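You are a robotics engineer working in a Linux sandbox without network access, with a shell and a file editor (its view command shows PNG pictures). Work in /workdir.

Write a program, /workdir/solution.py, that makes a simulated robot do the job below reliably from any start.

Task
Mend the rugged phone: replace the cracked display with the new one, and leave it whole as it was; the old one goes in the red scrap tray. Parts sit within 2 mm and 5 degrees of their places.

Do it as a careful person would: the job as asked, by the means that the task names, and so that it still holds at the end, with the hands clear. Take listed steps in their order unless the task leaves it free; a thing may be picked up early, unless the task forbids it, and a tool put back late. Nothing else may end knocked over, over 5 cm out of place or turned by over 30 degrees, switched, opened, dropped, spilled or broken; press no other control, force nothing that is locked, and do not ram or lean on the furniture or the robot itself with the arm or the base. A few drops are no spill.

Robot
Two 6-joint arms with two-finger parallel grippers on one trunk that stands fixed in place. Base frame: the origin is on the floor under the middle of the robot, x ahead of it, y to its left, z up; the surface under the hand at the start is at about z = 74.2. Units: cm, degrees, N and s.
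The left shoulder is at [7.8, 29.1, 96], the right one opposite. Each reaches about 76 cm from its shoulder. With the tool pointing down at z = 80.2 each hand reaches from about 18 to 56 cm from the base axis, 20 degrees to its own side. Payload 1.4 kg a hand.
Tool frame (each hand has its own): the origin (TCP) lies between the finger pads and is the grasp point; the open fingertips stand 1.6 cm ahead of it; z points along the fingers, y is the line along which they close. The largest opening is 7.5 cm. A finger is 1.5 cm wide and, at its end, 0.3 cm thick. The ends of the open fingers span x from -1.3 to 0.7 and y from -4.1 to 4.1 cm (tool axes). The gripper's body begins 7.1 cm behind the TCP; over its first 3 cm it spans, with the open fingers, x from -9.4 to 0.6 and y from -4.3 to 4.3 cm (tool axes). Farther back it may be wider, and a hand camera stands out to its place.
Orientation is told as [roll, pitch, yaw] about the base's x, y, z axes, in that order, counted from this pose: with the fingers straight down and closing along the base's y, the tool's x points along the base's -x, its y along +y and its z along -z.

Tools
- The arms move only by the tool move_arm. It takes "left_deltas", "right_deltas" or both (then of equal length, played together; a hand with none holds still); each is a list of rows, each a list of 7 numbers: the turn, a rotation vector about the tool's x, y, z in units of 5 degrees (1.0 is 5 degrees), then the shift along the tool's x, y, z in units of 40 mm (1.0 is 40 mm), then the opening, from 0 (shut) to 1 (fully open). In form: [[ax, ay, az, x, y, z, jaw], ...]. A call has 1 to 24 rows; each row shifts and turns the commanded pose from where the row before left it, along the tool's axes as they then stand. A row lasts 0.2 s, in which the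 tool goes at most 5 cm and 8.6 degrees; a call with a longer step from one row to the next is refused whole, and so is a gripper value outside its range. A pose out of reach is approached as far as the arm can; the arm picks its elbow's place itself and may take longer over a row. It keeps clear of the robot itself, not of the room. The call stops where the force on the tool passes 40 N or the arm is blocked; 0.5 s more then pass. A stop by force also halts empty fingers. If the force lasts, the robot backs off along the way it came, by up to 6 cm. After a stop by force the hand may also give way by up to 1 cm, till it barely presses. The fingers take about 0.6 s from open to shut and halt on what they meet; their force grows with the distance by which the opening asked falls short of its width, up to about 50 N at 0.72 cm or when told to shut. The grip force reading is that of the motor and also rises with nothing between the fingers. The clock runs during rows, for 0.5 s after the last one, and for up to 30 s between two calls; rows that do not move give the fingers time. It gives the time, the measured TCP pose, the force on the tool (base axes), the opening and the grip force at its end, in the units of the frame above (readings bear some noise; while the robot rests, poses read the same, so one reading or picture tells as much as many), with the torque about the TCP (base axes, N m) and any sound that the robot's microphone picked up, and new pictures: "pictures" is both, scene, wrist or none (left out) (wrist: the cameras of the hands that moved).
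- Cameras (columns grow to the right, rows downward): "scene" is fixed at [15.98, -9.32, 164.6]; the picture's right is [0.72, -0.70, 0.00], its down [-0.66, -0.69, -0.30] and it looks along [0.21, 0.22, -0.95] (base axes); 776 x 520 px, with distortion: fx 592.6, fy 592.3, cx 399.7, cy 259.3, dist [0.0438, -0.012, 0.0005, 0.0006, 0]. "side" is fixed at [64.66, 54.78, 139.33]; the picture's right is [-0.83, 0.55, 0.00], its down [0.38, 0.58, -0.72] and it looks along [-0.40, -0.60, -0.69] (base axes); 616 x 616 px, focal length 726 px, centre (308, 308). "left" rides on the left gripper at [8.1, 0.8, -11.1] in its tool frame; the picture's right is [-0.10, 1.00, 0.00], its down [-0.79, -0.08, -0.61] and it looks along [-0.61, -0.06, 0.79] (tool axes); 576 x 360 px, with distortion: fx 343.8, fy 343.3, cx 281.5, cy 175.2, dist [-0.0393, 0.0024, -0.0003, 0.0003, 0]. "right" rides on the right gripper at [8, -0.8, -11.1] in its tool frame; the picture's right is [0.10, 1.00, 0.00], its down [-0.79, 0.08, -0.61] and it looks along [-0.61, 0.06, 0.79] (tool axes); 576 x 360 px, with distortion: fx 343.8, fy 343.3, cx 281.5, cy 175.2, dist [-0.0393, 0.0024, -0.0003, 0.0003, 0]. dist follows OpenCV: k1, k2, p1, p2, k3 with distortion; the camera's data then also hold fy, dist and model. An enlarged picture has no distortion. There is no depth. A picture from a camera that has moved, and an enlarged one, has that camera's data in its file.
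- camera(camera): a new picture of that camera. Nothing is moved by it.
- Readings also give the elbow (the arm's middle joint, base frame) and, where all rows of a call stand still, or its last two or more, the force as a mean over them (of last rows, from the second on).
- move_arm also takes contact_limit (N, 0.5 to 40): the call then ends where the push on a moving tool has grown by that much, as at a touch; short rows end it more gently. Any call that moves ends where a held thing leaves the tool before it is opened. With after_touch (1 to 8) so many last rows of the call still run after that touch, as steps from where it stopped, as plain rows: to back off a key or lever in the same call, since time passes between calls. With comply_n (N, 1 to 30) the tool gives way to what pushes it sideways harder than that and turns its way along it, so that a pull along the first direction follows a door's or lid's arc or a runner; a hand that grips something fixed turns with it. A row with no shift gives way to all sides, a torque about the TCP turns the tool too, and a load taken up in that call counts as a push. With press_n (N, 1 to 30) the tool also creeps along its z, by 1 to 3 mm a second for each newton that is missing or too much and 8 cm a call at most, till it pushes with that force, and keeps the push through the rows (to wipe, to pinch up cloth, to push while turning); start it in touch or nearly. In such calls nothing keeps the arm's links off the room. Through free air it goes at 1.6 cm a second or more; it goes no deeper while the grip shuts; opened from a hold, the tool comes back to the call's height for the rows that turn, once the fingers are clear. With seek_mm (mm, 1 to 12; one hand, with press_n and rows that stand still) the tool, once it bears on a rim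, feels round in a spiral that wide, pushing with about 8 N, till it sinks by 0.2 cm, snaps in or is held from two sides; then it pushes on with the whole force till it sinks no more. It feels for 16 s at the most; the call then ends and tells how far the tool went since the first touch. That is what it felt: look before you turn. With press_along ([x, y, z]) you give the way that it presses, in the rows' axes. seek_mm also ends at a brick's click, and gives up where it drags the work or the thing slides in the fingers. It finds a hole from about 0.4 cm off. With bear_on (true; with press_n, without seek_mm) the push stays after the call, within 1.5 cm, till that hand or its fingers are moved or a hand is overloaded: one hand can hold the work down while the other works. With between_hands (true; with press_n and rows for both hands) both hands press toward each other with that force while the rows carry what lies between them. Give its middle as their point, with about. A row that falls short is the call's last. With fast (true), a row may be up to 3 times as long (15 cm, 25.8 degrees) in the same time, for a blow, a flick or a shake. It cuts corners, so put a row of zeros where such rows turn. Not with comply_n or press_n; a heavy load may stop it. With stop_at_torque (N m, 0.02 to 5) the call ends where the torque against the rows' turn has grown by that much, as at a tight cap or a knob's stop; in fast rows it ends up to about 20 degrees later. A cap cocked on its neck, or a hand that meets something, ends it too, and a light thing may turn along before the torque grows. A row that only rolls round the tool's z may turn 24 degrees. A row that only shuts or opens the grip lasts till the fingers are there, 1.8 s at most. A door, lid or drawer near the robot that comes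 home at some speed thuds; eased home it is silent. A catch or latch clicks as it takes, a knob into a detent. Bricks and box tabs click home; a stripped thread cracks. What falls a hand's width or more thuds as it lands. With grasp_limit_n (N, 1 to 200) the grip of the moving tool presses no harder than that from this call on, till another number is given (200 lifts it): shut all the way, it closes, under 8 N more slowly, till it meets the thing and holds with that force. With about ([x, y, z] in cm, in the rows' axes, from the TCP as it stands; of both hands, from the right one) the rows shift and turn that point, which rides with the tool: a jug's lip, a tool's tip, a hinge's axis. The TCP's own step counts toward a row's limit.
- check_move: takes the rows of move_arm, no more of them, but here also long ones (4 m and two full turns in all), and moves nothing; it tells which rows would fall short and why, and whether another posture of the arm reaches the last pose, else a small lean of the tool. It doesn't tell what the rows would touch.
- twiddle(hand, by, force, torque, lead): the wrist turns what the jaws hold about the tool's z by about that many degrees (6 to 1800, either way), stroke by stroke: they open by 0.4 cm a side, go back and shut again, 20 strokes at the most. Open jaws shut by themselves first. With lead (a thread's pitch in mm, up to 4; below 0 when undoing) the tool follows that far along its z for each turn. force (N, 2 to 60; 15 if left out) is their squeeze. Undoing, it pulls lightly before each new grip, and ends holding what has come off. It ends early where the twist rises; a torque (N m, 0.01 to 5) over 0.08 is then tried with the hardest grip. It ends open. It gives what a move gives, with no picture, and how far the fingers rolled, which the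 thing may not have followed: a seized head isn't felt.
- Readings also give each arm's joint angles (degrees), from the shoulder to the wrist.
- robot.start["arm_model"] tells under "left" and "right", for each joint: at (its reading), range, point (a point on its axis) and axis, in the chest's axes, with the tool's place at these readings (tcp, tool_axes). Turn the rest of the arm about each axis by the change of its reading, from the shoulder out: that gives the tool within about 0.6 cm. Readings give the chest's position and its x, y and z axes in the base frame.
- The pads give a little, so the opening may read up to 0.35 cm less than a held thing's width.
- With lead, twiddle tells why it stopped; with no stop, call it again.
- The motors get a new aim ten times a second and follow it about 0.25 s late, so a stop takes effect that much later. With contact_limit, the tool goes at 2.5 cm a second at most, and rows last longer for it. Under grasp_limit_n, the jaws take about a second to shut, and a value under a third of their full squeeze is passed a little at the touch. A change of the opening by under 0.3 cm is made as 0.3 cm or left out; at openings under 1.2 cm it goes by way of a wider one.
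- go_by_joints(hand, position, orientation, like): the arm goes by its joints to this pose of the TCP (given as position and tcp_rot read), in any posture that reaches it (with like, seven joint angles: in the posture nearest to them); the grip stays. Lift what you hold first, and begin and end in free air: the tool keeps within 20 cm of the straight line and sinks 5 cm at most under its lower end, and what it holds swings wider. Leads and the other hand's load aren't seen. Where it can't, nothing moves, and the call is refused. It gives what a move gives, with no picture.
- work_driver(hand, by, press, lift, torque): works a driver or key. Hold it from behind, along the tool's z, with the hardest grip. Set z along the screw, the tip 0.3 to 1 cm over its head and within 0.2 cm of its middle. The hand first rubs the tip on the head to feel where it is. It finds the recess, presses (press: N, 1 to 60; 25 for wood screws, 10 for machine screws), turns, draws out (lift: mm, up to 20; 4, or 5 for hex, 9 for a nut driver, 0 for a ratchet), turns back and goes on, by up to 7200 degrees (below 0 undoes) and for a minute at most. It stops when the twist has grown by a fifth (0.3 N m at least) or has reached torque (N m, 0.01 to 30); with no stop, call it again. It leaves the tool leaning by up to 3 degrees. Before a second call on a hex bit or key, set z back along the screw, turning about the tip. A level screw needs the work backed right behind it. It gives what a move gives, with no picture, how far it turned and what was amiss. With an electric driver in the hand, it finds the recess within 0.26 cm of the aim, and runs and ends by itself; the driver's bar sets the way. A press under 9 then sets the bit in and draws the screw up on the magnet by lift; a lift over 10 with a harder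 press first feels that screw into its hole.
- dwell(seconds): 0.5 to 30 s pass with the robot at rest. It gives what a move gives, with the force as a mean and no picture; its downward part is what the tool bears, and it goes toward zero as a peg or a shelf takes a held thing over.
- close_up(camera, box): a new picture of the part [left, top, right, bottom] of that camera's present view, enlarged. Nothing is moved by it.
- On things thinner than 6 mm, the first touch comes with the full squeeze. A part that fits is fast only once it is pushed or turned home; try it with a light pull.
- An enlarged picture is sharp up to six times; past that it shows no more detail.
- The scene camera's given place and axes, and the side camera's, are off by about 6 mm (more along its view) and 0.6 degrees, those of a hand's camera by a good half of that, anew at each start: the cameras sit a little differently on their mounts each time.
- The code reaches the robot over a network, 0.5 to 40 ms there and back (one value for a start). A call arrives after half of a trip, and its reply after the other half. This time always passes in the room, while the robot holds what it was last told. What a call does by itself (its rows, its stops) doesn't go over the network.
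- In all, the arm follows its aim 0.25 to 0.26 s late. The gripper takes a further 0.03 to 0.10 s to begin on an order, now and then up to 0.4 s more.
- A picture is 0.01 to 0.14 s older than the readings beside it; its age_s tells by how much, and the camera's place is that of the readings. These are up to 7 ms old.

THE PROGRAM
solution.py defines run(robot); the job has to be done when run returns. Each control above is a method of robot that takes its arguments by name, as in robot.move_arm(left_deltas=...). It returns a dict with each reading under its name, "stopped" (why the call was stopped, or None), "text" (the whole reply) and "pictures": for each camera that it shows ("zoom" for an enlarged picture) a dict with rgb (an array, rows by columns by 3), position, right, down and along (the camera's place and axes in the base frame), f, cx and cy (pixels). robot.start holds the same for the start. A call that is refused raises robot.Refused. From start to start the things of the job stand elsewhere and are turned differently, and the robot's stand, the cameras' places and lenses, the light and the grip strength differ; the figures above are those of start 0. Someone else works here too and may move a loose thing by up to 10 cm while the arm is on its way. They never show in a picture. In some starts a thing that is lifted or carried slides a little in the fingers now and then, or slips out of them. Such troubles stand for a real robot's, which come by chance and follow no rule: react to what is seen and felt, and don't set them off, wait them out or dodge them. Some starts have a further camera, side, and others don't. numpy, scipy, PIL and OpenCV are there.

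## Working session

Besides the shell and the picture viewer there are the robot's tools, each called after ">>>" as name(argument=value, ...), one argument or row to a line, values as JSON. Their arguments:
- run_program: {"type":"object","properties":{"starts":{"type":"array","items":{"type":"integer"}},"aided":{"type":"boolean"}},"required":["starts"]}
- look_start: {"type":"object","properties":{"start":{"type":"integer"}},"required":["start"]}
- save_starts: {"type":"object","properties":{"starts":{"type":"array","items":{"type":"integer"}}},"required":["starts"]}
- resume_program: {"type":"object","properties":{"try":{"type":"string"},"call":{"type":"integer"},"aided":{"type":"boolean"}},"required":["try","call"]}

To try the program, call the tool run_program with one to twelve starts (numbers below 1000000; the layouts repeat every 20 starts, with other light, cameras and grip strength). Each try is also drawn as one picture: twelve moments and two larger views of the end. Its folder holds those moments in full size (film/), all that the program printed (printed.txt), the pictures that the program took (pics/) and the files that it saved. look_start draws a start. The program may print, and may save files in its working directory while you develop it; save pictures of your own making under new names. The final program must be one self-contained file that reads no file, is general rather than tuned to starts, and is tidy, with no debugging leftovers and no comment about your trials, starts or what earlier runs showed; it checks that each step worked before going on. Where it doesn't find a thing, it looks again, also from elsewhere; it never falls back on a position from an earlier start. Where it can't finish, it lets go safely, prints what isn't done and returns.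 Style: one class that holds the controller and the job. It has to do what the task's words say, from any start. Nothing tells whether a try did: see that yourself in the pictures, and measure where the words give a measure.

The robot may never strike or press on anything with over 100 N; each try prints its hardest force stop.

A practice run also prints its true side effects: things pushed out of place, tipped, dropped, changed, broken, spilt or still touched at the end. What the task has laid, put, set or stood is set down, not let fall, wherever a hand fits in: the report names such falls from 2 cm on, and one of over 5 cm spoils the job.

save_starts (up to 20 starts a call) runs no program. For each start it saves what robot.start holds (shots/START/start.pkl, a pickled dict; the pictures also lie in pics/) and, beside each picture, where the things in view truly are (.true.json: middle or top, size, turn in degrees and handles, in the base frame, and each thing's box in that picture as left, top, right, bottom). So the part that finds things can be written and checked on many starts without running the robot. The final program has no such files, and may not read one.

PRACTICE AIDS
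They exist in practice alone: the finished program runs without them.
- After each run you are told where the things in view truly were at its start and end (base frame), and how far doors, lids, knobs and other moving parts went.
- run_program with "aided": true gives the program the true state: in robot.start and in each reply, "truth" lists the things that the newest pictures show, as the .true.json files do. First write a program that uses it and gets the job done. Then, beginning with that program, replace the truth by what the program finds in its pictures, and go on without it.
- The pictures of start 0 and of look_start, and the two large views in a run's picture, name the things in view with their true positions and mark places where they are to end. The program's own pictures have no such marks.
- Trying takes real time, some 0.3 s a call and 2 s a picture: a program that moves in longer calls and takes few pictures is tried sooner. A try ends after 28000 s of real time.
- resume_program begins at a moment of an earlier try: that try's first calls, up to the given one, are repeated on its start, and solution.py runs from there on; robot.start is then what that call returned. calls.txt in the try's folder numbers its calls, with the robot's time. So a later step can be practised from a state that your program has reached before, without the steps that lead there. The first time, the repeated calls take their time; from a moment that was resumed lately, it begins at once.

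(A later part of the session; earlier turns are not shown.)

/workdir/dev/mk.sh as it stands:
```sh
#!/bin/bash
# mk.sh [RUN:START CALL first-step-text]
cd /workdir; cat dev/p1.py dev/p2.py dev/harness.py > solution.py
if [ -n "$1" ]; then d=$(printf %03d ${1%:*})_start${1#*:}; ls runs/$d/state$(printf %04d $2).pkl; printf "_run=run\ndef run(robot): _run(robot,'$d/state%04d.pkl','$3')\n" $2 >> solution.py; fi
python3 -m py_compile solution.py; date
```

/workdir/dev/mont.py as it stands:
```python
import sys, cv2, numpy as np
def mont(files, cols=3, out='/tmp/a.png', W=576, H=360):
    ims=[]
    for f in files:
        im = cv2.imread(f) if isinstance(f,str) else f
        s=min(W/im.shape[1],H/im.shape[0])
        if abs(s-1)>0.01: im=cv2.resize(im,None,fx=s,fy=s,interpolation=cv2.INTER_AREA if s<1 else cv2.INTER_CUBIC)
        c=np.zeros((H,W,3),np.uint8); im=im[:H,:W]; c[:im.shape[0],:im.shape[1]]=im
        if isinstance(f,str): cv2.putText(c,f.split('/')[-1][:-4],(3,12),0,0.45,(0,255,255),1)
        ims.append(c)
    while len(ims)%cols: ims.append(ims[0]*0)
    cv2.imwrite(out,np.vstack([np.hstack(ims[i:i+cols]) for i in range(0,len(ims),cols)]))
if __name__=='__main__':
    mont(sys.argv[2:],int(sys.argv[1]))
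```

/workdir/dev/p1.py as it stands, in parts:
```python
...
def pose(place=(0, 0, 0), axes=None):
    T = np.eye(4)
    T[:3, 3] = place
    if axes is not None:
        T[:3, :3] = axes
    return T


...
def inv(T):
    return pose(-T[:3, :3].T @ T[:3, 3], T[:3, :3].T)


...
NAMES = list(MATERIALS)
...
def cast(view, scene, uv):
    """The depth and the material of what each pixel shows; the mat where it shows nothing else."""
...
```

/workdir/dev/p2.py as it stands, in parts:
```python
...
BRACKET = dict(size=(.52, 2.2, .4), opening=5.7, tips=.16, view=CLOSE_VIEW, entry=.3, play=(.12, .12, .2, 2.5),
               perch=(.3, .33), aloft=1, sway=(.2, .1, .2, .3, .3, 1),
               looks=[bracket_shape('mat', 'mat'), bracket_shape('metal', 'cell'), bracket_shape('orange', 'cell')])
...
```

```bash
cd /workdir; cat dev/harness.py; cat dev/dv.py; cat /tmp/fb.py
```

```text
# ---- development harness
import pickle, os, time as _time, traceback
np.set_printoptions(precision=2,suppress=True,linewidth=170)
class Proxy:
    def __init__(s,robot,n0=0): s._r=robot; s.n=n0; s.start=robot.start; s.Refused=robot.Refused; s.log=[]; s.pic=None; s.truth=[]
    def __getattr__(s,k):
        f=getattr(s._r,k)
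        def g(**kw):
            s.n+=1; cut=k=='move_arm' and inject(kw); r=f(**kw)
            if cut: r=dict(r,stopped='INJECTED DROP')
            if 'truth' in r: s.truth=r['truth']
            if k=='close_up' and 'truth' in r and PROXY[1].astray: tell_truth(r['truth'])
            if k in('camera','close_up'):
                p=r['pictures']['zoom' if k=='close_up' else kw['camera']]; cv2.imwrite(f'v{s.n:04d}.png',p['rgb'][:,:,::-1]); s.pic=(s.n,kw['camera'],{a:b for a,b in p.items() if a!='rgb'})
            elif k!='check_move':
                s.log.append(dict(n=s.n,kw=kw,rep={a:b for a,b in r.items() if a not in('pictures','truth','text')}))
                if 'heard' in r['text']: note('HEARD',r['text'].split('heard:')[1].strip()[:60])
                if r['stopped']: note('STOPPED',r['stopped'])
                if 'out of reach' in r['text']: note('REACH',r['text'].split('out of reach')[1][20:170])
            elif 'would fall short' in r['text']: note('CHECK',r['text'][:200].replace('\n',' '))
            return r
        return g
DROP=dict(on=False,seed=0,at=None,only=None)
def inject(kw):
    m=PROXY[1]
    for h in HOME:
        if h+'_deltas' in kw and DROP['at'] is not None and m.on(h) and m.on(h)[0] not in m.snapped and len(kw[h+'_deltas'])>3:
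            n=m.on(h)[0]; rows=kw[h+'_deltas']; T=m.aim[h]; off=inv(m.reading(h))@m.where(n); d=lambda T:np.linalg.norm((T@off)[:2,3]-m.seat(n)[:2,3])
            d0=d(m.reading(h)); ds=[]
            for row in rows: T=T@twist(np.r_[np.array(row[3:6])*4,np.array(row[:3])*5]); ds.append(d(T))
            hit=[i for i,x in enumerate(ds) if (x-DROP['at'])*(d0-DROP['at'])<0 and abs(ds[-1]-d0)>3 or DROP['at']<0 and d0<1 and i==2 and m.where(n)[2,3]>m.seat(n)[2,3]+(.9 if n in SNAP_FITS else -1)]
            if hit:
                i=max(hit[0]-1,0); del rows[i+3:]
                for row in rows[i:]: row[6]=min(1,(width_of(n)+.6)/7.5)
                note('DROP',n,f"at {DROP['at']:.1f}"); DROP['at']=None; return True
def truth_of(m,n):
    ts=[t for t in m.robot.truth if ('bracket' if 'bracket' in n else n) in t['name']]
    if not ts: return ''
    t=min(ts,key=lambda t:np.linalg.norm(np.array(t['centre'][:2])-m.where(n)[:2,3])); return f"TRUE {t['centre']} {t['foot_top_z']} t{t['tilt']}"
def tell_truth(truth):
    m=PROXY[1]; key={'cracked display':'cracked','new display':'new display','bezel':'bezel'}
    things=truth if isinstance(truth,list) else truth.get('things',[])
    for n in m.astray:
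        for t in things:
            if key.get(n,n.split()[1] if 'bracket' in n else n) in t.get('name',''):
                s=f"{t.get('centre')} yaw {t.get('yaw')} tilt {t.get('tilt')}"
                if DROP.get(n)!=s: DROP[n]=s; note('   TRUTH',n,s)
_track=track; TRACKS=[]; PROXY=[]; LOG=open('dev.txt','w')
def note(*a): print(f'[{PROXY[0].n}]',*a,file=LOG,flush=True)
def strip(scene): return {k:dict(on=v['on'],pose=v['pose'],w=None) for k,v in scene.items()}
def track(view,scene,names,spreads,search=0):
    before=strip(scene); r=_track(view,scene,names,spreads,search); m=PROXY[1]
    TRACKS.append(dict(looks={k:[i for i,l in enumerate(THINGS[k]['looks']) if l is t['shape']] for k,t in m.things.items()},astray=set(m.astray),pic=PROXY[0].pic,before=before,after=strip(scene),names=names,spreads=spreads,search=search,r=r,w={h:m.opening(h) for h in m.arm}))
    note('   see',view['camera'][0],names[0][:7],f's{search:g}',f'{r:.2f}',*[f"{k[:5]}{gap(inv(before[k]['pose'])@scene[k]['pose'],np.eye(4))}" for k in spreads if k!='body' and spreads[k][0]>.01]); return r
def snapshot(m):
    pickle.dump({k:v for k,v in m.__dict__.items() if k not in('robot','reply','arm','steps')},open(f'state{m.robot.n:04d}.pkl','wb'))
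def wrap(name,after=None):
    f=getattr(Mender,name)
    def g(m,*a,**k):
        n=m.robot.n
        try: r=f(m,*a,**k)
        except RuntimeError as e:
            if not hasattr(e,'told'): note('TROUBLE in',name,e); e.told=1
            raise
        if after:
            s=after(m,r,*a)
            if s: note(' ',name,s)
        return r
    setattr(Mender,name,g)
def xyh(T): return np.array([*T[:3,3],heading(T)])
wrap('grasp',lambda m,r,h,n,G:f"{n} w={m.opening(h)} lean {np.degrees(np.arcsin(G[0,2])):.0f} held {gap(G@m.things[n]['pose'],np.eye(4))}")
wrap('grip',lambda m,r,h,o,*a:f'w={m.opening(h)}' if m.part and 0<o<width_of(m.part)-.9 and not m.holds(h,m.part) else '')
wrap('lay',lambda m,r,h,n,T:f'{n} {xyh(T)} -> {xyh(m.where(n))}')
wrap('seek',lambda m,r,h,n,*a:f'{n} {xyh(m.where(n))} tilt {Rotation.from_matrix(m.where(n)[:3,:3]).as_euler("xyz",degrees=True)[:2]}')
wrap('drag',lambda m,r,h,n:n)
wrap('lose',lambda m,r,n:f'{n} {xyh(m.where(n))}')
wrap('calibrate',lambda m,r,h:f'{h} {m.in_camera[h][:3,3]}')
wrap('hold_down',lambda m,r,w:f"tip {apply(inv(m.where('body'))@m.tool('right'),[0,0,1.6])} want {apply(inv(m.where('body'))@w[2],[0,0,1.6])} F {m.reply['right_ft_force']}")
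wrap('lower',lambda m,r,h,z:' '.join(f'{n} {m.off_seat(n)}' for n in m.on(h)))
wrap('sits',lambda m,r,n,*a:f'{n} {r} {m.off_seat(n)} {np.array(a)} {truth_of(m,n)}')
wrap('feel',lambda m,r,n:f'{n} {m.off_seat(n)} hold {m.things[n]["pose"][:3,3]} {truth_of(m,n)}')
wrap('align',lambda m,r,n,s,*a:f"{n} {s} -> {m.off_seat(n)[:2]-m.slant('left')[:2]*(m.off_seat(n)[2]-PARTS[n]['entry'])}")
wrap('press',lambda m,r,n,f:f"{n} {n in m.snapped} {m.off_seat(n)}")
wrap('measure_hold',lambda m,r,n:f"{n} {gap(m.things[n]['pose'],np.eye(4))[:3]}")
wrap('plan_pull',lambda m,r,n:f"{n} at {r[0][0,3]:.1f} lean {np.degrees(np.arcsin(r[0][0,2])):.0f} hold {apply(inv(m.where('body'))@r[1][2],[0,0,1.6])[0]:.1f} strength {m.strength(m.posture('right',r[1][2])):.1f} q {m.posture('right',r[1][2]).round()} apart {clearance(extents(r[1][2],hand_pieces('right',0)),extents(m.where(n)@r[0],hand_pieces('left',6.5))):.1f}")
for _n in('command','glide','see_phone','expect','find_room','pull_off','check_seat','fit','park','take','mount','remove'): wrap(_n)
_persist=Mender.persist
def persist(m,step,*a):
    snapshot(m); note('=====',step.__name__ if step.__name__!='g' else '',*a,f't={m.reply["time_s"]:.0f}'); n=m.robot.n
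    if STOP and STOP(step,a,m): raise SystemExit
    if DROP['on'] and a and a[0] in PARTS and (not DROP['only'] or any(k in a[0] for k in DROP['only'])):
        rng=np.random.default_rng([DROP['seed'],int(abs(m.where('tray')[0,3])*1000),list(PARTS).index(a[0]),len(m.on('body')),a[0] in m.on('body')]); DROP['at']=rng.uniform(-1,21 if 'crack' in a[0] else 10)
    else: DROP['at']=None
    r=_persist(m,step,*a); print(n,*a,'ok' if r else 'FAILED',m.attempt or '',end='; '); return r
Mender.persist=persist; STOP=None
def begin(robot,state=None,n0=0):
    if state: n0=int(state[-8:-4])
    p=Proxy(robot,n0); m=Mender(p); PROXY[:]=[p,m]
    if state:
        m.__dict__.update(pickle.load(open('/workdir/runs/'+state,'rb')))
        for k,t in m.things.items(): t['shape']=THINGS[k]['looks'][THINGS[k].get('seated',0) if t['on']=='body' else 0]
    return m
def finish(m): pickle.dump(dict(calls=m.robot.log,tracks=TRACKS),open('log.pkl','wb'))
def run(robot,state=None,first=None):
    m=begin(robot,state)
    if first:
        steps=m.steps(); i=[k for k,s in enumerate(steps) if first in s[0]][0]; m.steps=lambda:steps[i:]
    try: m.mend()
    except SystemExit: pass
    finally: finish(m); print('calls',m.robot.n,'t',m.reply['time_s'])
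import sys,glob; sys.path.insert(0,'/workdir/dev')
exec(open('/workdir/dev/p1.py').read()); exec(open('/workdir/dev/p2.py').read())
import pickle
from mont import mont
np.set_printoptions(precision=2,suppress=True,linewidth=170)
def drawfit(view,scene,names,z=1):
    S=visible_edges(view,scene,names); M,q=find_edges(view,S,3)
    im=cv2.resize((255*(view['rgb'][:,:,::-1]/255)**.7).astype(np.uint8),None,fx=z,fy=z,interpolation=cv2.INTER_CUBIC)
    for i,u in enumerate(S['uv']):
        good=q[i]>.4 and abs((M[i]-u)@S['normal'][i])<1.3
        cv2.circle(im,tuple(np.round(((u+.5)*z-.5)*16).astype(int)),16,(0,255,0) if good else (255,0,255) if q[i]>.4 else (0,0,255),-1,cv2.LINE_AA,4)
    return im
def rundir(n): return glob.glob(f"/workdir/runs/{int(n):03d}_*")[0] if str(n).isdigit() else f"/workdir/runs/{int(n.split(':')[0]):03d}_start{n.split(':')[1]}"
def tracks(n): return pickle.load(open(rundir(n)+'/log.pkl','rb'))['tracks']
def loadview(n,t):
    k,cam,p=t['pic']; return make_view(dict(p,rgb=cv2.imread(f'{rundir(n)}/v{k:04d}.png')[:,:,::-1].copy()))
def dress(t,key='after'):
    sc={k:dict(on=v['on'],pose=v['pose'].copy()) for k,v in t[key].items()}
    for k,v in sc.items():
        if k in THINGS: v['shape']=THINGS[k]['looks'][t['looks'][k][0]] if t.get('looks',{}).get(k) else THINGS[k]['looks'][:2][-1 if v['on']=='body' else 0]
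        elif k in('left','right'): v['shape']=hand_shape(k,t['w'][k],.15 if v['on']=='camera' else .6)
    for k,v in sc.items():
        if k in PARTS and (v['on']==t['pic'][1] or k in t.get('astray',())) and k not in t['names']: v['shape']=[dict(s,material=FINGER) for s in v['shape']]
    return sc
def show(n,calls,z=1,cols=3):
    T=tracks(n); ims=[]
    for c in calls:
        ts=[t for t in T if t['pic'][0]==c]
        if not ts: ims.append(f'{rundir(n)}/v{c:04d}.png'); continue
        names=list(dict.fromkeys(sum([list(t['names']) for t in ts],[])))
        last=ts[-1] if not ts[-1].get('astray') else max([t for t in ts if t['names']==ts[-1]['names']],key=lambda t:t['r'])
        im=drawfit(loadview(n,last),dress(last),names,z); cv2.putText(im,str(c),(3,12),0,.45,(0,255,255),1); ims.append(im)
    mont(ims,cols,W=576*z,H=360*z)
if __name__=='__main__':
    show(sys.argv[1],[int(c) for c in sys.argv[4:]],int(sys.argv[2]),int(sys.argv[3]))
def oldview(run,name):
    l=[l for l in pickle.load(open(run+'/log.pkl','rb')) if l['tag']==name][0]
    v=make_view(dict(l['pic'],rgb=cv2.imread(f'{run}/{name}.png')[:,:,::-1].copy())); h=l['cam']
    P=pose(l['last'][h+'_position'],turn(*l['last'][h+'_tcp_rot'])@DOWN)
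    return v,P,l['cal'],l['last'][h+'_gripper_width']

def redo(n,calls,z=2,cols=2,k=0):
    T=tracks(n); ims=[]
    for c in calls:
        t=[t for t in T if t['pic'][0]==c][k]; v=loadview(n,t); sc=dress(t,'before'); r=track(v,sc,t['names'],t['spreads'],t['search'])
        print(c,round(r,2),*[(a,gap(inv(PARTS[a]['seat'])@sc[a]['pose'],np.eye(4))) for a in t['spreads'] if a in PARTS and sc[a]['on']=='body'])
        im=drawfit(v,sc,t['names'],z); cv2.putText(im,str(c),(3,12),0,.45,(0,255,255),1); ims.append(im)
    mont(ims,cols,W=576*z,H=360*z)
def mender(run,call):
    class R:
        start=pickle.load(open('/workdir/shots/0/start.pkl','rb'))
        def check_move(s,**k): return dict(text='ok')
    m=Mender(R()); m.__dict__.update(pickle.load(open(rundir(run)+f'/state{call:04d}.pkl','rb')))
    for k,t in m.things.items(): t['shape']=THINGS[k]['looks'][:2][-1 if t['on']=='body' else 0]
    return m
def freemap(m):
    pts=np.dstack([GRID,np.full(GRID.shape[:2],BENCH)]); g=m.ground(pts,0)>BENCH
    im=np.zeros(m.free.shape+(3,),np.uint8); im[m.free]=(90,160,90); im[g,2]=255
    im=cv2.resize(im[::-1,::-1],None,fx=1.5,fy=1.5,interpolation=0)
    for x in range(20,68,10): cv2.putText(im,str(x),(0,int((68-x)*7.5)),0,.4,(255,255,255),1)
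    for y in range(-40,56,10): cv2.putText(im,str(y),(int((56-y)*7.5),415),0,.4,(255,255,255),1)
    return im
import sys; sys.path.insert(0,'/workdir/dev')
from dv import *
name='far bracket'
def look(side,top='metal',hx=0,hr=.205,L=2.2):
    shape=[block(top,span(.52),span(L),(.37,.39),step=.15), block('metal',span(.52),span(L),(0,.37),edges=False)]
    if side: shape+=[block(side,(-.525,0),span(1.72),(0,.37),edges=False)]
    return shape+[block('cell',(hx-hr,hx+hr),(b*1.6-hr,b*1.6+hr),(.39,.4),hr,step=.12) for b in (1,-1)]
V={'old':bracket_shape(True),'or':look('orange'),'or2':look('orange',hx=-.03,hr=.19)}
on=sys.argv[1]
for run in sys.argv[2:]:
    T=tracks(run)
    if on=='body': ts=[t for t in T if name in t['spreads'] and 'slack' in t['spreads'] and t['after'][name]['on']=='body' and t['r']>.6]; ts=ts[:1]+ts[2:3]+ts[-1:]*(len(ts)>3)
    else: ts=[t for t in T if t['names']==[name] and t['after'][name]['on']=='left' and t['looks'][name]==[1] and not t['search']][:8]
    for t in ts:
        v=loadview(run,t); s=f"{run}:{t['pic'][0]}"
        for k,shape in V.items():
            sc=dress(t,'before'); sc[name]['shape']=shape
            if on=='body':
                sc[name]['pose']=PARTS[name]['seat']; r=track(v,sc,t['names'],t['spreads'],t['search']); r2=track(v,sc,[name],{name:STILL})
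                s+=f" | {k} {r:.2f} {r2:.2f} {gap(sc[name]['pose'],PARTS[name]['seat'])[[0,1,2]]}"
            else:
                p=sc[name]['pose']; r=track(v,sc,[name],{name:STILL}); r2=track(v,sc,[name],{name:[.4,.05,.4,.5,.5,.5]},.8)
                s+=f" | {k} {r:.2f} {r2:.2f} {gap(sc[name]['pose'],p)[[0,2]]}"
        print(s)
```

```bash
cd /workdir; cat > /tmp/t.py <<'E'
import sys; sys.path.insert(0,'/workdir/dev')
from dv import *
for look in BRACKET['looks']:
    sc=dict(b=dict(on='camera',pose=inv(pose([-8,0,12],np.c_[[0,-1,0],[-.83,0,-.55],[.55,0,-.83]])),shape=look))
    v=dict(f=1200,centre=np.array([288,180.]))
    uv=np.c_[np.full(40,288.),np.linspace(110,250,40)]
    print([NAMES[k][:2] for k in cast(v,sc,uv)[1]])
E
python3 /tmp/t.py; dev/mk.sh
```

```text
['ma', 'ma', 'ma', 'ma', 'me', 'me', 'me', 'me', 'me', 'me', 'me', 'me', 'me', 'me', 'me', 'me', 'me', 'me', 'me', 'me', 'me', 'me', 'me', 'me', 'me', 'ma', 'ma', 'ma', 'ma', 'ma', 'ma', 'ma', 'ma', 'ma', 'ma', 'ma', 'ma', 'ma', 'ma', 'ma']
['ma', 'ma', 'ma', 'ma', 'me', 'me', 'me', 'me', 'me', 'me', 'me', 'me', 'me', 'me', 'me', 'me', 'me', 'me', 'me', 'me', 'me', 'me', 'me', 'me', 'me', 'me', 'me', 'me', 'me', 'ma', 'ma', 'ma', 'ma', 'ma', 'ma', 'ma', 'ma', 'ma', 'ma', 'ma']
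['ma', 'ma', 'ma', 'ma', 'me', 'me', 'me', 'me', 'me', 'me', 'me', 'me', 'me', 'me', 'me', 'me', 'me', 'me', 'me', 'me', 'me', 'me', 'me', 'me', 'me', 'or', 'or', 'or', 'or', 'ma', 'ma', 'ma', 'ma', 'ma', 'ma', 'ma', 'ma', 'ma', 'ma', 'ma']
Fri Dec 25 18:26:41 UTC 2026
```

>>> run_program(
  starts=[87,89,90,94],
  aided=true,
)

```text
start 87: the program ran to its end; ended at 747 s after 648 calls; force stops 0; side effects: none; picture: runs/058_start87/film.png
truly, at the start (base frame, cm): rugged phone body middle [48.0, 4.5, 76.3], turned -90.0 degrees; new display middle [45.5, 20.0, 75.5], turned -59.0 degrees; phone bezel middle [48.0, 4.5, 77.0], turned -90.0 degrees; orange bumper middle [54.6, 4.5, 77.1], turned -90.0 degrees; grey bumper middle [41.4, 4.5, 77.1], turned -90.0 degrees; cracked display middle [48.0, 4.5, 76.8], turned -90.0 degrees; scrap top [48.0, -18.0, 74.6], turned -90.0 degrees; screen rest middle [45.5, 20.0, 74.7], turned -62.0 degrees; red scrap tray middle [48.0, -18.0, 75.4], turned -90.0 degrees; purple cloth middle [46.8, -43.2, 75.5], its own corners [[50.0, -36.5, 74.2], [43.7, -41.9, 74.1], [41.2, -53.6, 74.1], [57.6, -42.1, 74.1]], 25% lying open; leaflet middle [72.8, 1.8, 87.5], turned -104.0 degrees
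truly, at the end (base frame, cm): rugged phone body middle [48.0, 4.5, 76.3], turned -90.0 degrees; new display middle [48.0, 4.5, 76.8], turned -90.0 degrees; display bracket middle [54.0, 4.5, 76.9], turned -90.0 degrees; phone bezel middle [48.0, 4.5, 77.0], turned -90.0 degrees; orange bumper middle [54.7, 4.5, 77.1], turned -89.0 degrees; grey bumper middle [41.4, 4.5, 77.1], turned -90.0 degrees; cracked display middle [47.3, -18.3, 74.8], turned -91.0 degrees; scrap top [48.0, -18.0, 74.6], turned -90.0 degrees; purple cloth middle [46.8, -43.2, 75.5], its own corners [[50.0, -36.5, 74.2], [43.7, -41.9, 74.1], [41.2, -53.6, 74.1], [57.6, -42.1, 74.1]], 25% lying open; red scrap tray middle [48.0, -18.0, 75.4], turned -90.0 degrees; screen rest middle [45.5, 20.0, 74.7], turned -62.0 degrees
0 ok ; 6 ok ; 10 right ok ; 16 left ok ; 23 ok ; 31 grey bumper ok ; 84 orange bumper ok ; 134 bezel ok ; 193 near bracket ok ; 221 far bracket ok ; 248 cracked display ok ; 287 new display ok ; 335 far bracket ok ; Trouble: the near bracket does not sit in its seat.
430 near bracket ok 1; 517 bezel ok ; 565 orange bumper ok ; 603 grey bumper ok ; 643 ok ; The phone is mended.
calls 648 t 747.0

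start 89: the program ran to its end; ended at 946 s after 815 calls; force stops 1, the hardest at 40 N; side effects: none; picture: runs/058_start89/film.png
truly, at the start (base frame, cm): rugged phone body middle [38.0, 14.5, 76.3], turned -90.0 degrees; new display middle [35.7, 26.8, 75.5], turned -117.0 degrees; phone bezel middle [38.0, 14.5, 77.0], turned -90.0 degrees; orange bumper middle [44.6, 14.5, 77.1], turned -90.0 degrees; grey bumper middle [31.3, 14.5, 77.1], turned -90.0 degrees; cracked display middle [38.0, 14.5, 76.8], turned -90.0 degrees; scrap top [38.0, -8.0, 74.6], turned -90.0 degrees; red scrap tray middle [38.0, -8.0, 75.4], turned -90.0 degrees; screen rest middle [35.7, 26.8, 74.7], turned -120.0 degrees; leaflet middle [59.9, 18.3, 87.5], turned -87.0 degrees; purple cloth middle [36.8, -33.2, 75.5], its own corners [[40.0, -26.5, 74.2], [33.8, -31.9, 74.1], [31.2, -43.6, 74.1], [47.6, -32.1, 74.1]], 25% lying open
truly, at the end (base frame, cm): rugged phone body middle [38.0, 14.5, 76.3], turned -90.0 degrees; new display middle [38.0, 14.5, 76.8], turned -90.0 degrees; display bracket middle [44.0, 14.5, 76.9], turned -89.0 degrees; phone bezel middle [38.0, 14.5, 77.0], turned -90.0 degrees; orange bumper middle [44.6, 14.5, 77.1], turned -91.0 degrees; grey bumper middle [31.3, 14.5, 77.1], turned -89.0 degrees; cracked display middle [39.0, -8.1, 74.8], turned -90.0 degrees; scrap top [38.6, -8.0, 74.6], turned -90.0 degrees; purple cloth middle [36.8, -33.2, 75.5], its own corners [[40.0, -26.5, 74.2], [33.8, -31.9, 74.1], [31.2, -43.6, 74.1], [47.6, -32.1, 74.1]], 25% lying open; screen rest middle [35.7, 26.8, 74.7], turned -120.0 degrees; red scrap tray middle [38.6, -8.0, 75.4], turned -90.0 degrees; leaflet middle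 [60.1, 18.2, 87.5], turned -87.0 degrees
0 ok ; 6 ok ; 10 right ok ; 16 left ok ; 23 ok ; 31 grey bumper ok ; Trouble: a pose was out of reach of the left arm.
86 orange bumper ok 1; 206 bezel ok ; Trouble: a pose was out of reach of the left arm.
256 near bracket ok 1; Trouble: a pose was out of reach of the left arm.
292 far bracket ok 1; 342 cracked display ok ; 368 new display ok ; 416 far bracket ok ; Trouble: stopped in row 4 (left hand): the force on the tool passed its limit at 40 N (the readings are from after the stop); the commanded pose is now the measured one.
533 near bracket ok 1; Trouble: the bezel was not where it had been.
606 bezel ok 1; 719 orange bumper ok ; 762 grey bumper ok ; 810 ok ; The phone is mended.
calls 815 t 945.9

start 90: the program ran to its end; ended at 882 s after 569 calls; force stops 0; side effects: none; picture: runs/058_start90/film.png
truly, at the start (base frame, cm): rugged phone body middle [43.0, 4.5, 76.3], turned -90.0 degrees; new display middle [46.6, 19.2, 75.5], turned -111.0 degrees; phone bezel middle [43.0, 4.5, 77.0], turned -90.0 degrees; orange bumper middle [49.6, 4.5, 77.1], turned -90.0 degrees; grey bumper middle [36.4, 4.5, 77.1], turned -90.0 degrees; cracked display middle [43.0, 4.5, 76.8], turned -90.0 degrees; scrap top [43.0, -18.0, 74.6], turned -90.0 degrees; screen rest middle [46.6, 19.2, 74.7], turned -114.0 degrees; red scrap tray middle [43.0, -18.0, 75.4], turned -90.0 degrees; purple cloth middle [41.8, -43.2, 75.5], its own corners [[45.0, -36.5, 74.2], [38.7, -41.9, 74.1], [36.2, -53.6, 74.1], [52.6, -42.1, 74.1]], 25% lying open; leaflet middle [71.8, -4.6, 87.5], turned -73.0 degrees
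truly, at the end (base frame, cm): rugged phone body middle [43.0, 4.5, 76.3], turned -90.0 degrees; new display middle [46.3, 19.2, 75.5], turned -111.0 degrees; display bracket middle [45.6, -5.3, 74.4], turned -90.0 degrees; display bracket middle [30.5, 11.6, 74.4], turned -90.0 degrees; phone bezel middle [40.1, 30.3, 74.5], turned -90.0 degrees; orange bumper middle [33.4, -6.7, 74.9], turned -91.0 degrees; grey bumper middle [33.5, 19.7, 74.9], turned -90.0 degrees; cracked display middle [43.8, -18.1, 74.8], turned -90.0 degrees; scrap top [43.0, -18.0, 74.6], turned -90.0 degrees; purple cloth middle [41.8, -43.2, 75.5], its own corners [[45.0, -36.5, 74.2], [38.7, -41.9, 74.1], [36.2, -53.6, 74.1], [52.6, -42.1, 74.1]], 25% lying open; red scrap tray middle [43.0, -18.0, 75.4], turned -90.0 degrees; screen rest middle [46.6, 19.1, 74.7], turned -114.0 degrees
0 ok ; 6 ok ; 10 right ok ; 16 left ok ; 23 ok ; 27 grey bumper ok ; 78 orange bumper ok ; 135 bezel ok ; 189 near bracket ok ; 214 far bracket ok ; 244 cracked display ok ; Trouble: stopped in row 3 (left hand): the held thing left the tool; the commanded pose is now the measured one.
Trouble: there is no room on the mat.
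Trouble: there is no room on the mat.
Trouble: there is no room on the mat.
Trouble: there is no room on the mat.
Trouble: there is no room on the mat.
Trouble: there is no room on the mat.
Trouble: there is no room on the mat.
Trouble: there is no room on the mat.
277 new display FAILED 8; 558 ok ; Not done: fit the new display, fit the far bracket, fit the near bracket, fit the bezel, fit the orange bumper, fit the grey bumper.
calls 569 t 881.9

start 94: the program ran to its end; ended at 752 s after 695 calls; force stops 0; side effects: none; picture: runs/058_start94/film.png
truly, at the start (base frame, cm): rugged phone body middle [43.0, 9.5, 76.3], turned -90.0 degrees; new display middle [45.7, 27.4, 75.5], turned -77.0 degrees; phone bezel middle [43.0, 9.5, 77.0], turned -90.0 degrees; orange bumper middle [49.6, 9.5, 77.1], turned -90.0 degrees; grey bumper middle [36.4, 9.5, 77.1], turned -90.0 degrees; cracked display middle [43.0, 9.5, 76.8], turned -90.0 degrees; scrap top [43.0, -13.0, 74.6], turned -90.0 degrees; screen rest middle [45.7, 27.4, 74.7], turned -80.0 degrees; red scrap tray middle [43.0, -13.0, 75.4], turned -90.0 degrees; purple cloth middle [41.8, -38.2, 75.5], its own corners [[45.0, -31.5, 74.2], [38.7, -36.9, 74.1], [36.2, -48.6, 74.1], [52.6, -37.1, 74.1]], 25% lying open; leaflet middle [74.0, 2.1, 87.5], turned -101.0 degrees
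truly, at the end (base frame, cm): rugged phone body middle [43.0, 9.5, 76.3], turned -90.0 degrees; new display middle [43.0, 9.4, 76.8], turned -90.0 degrees; display bracket middle [48.9, 9.5, 76.9], turned -90.0 degrees; phone bezel middle [43.0, 9.5, 77.0], turned -90.0 degrees; orange bumper middle [49.6, 9.5, 77.1], turned -90.0 degrees; grey bumper middle [36.3, 9.5, 77.1], turned -90.0 degrees; cracked display middle [43.2, -13.0, 74.8], turned -90.0 degrees; scrap top [43.0, -13.0, 74.6], turned -90.0 degrees; purple cloth middle [41.8, -38.2, 75.5], its own corners [[45.0, -31.5, 74.2], [38.7, -36.9, 74.1], [36.2, -48.6, 74.1], [52.6, -37.1, 74.1]], 25% lying open; screen rest middle [45.7, 27.4, 74.7], turned -80.0 degrees; red scrap tray middle [43.0, -13.0, 75.4], turned -90.0 degrees
0 ok ; 6 ok ; 10 right ok ; 16 left ok ; 23 ok ; 27 grey bumper ok ; 77 orange bumper ok ; 126 bezel ok ; 180 near bracket ok ; 207 far bracket ok ; 236 cracked display ok ; 271 new display ok ; 355 far bracket ok ; 407 near bracket ok ; 512 bezel ok ; 568 orange bumper ok ; 613 grey bumper ok ; 690 ok ; The phone is mended.
calls 695 t 752.0
```

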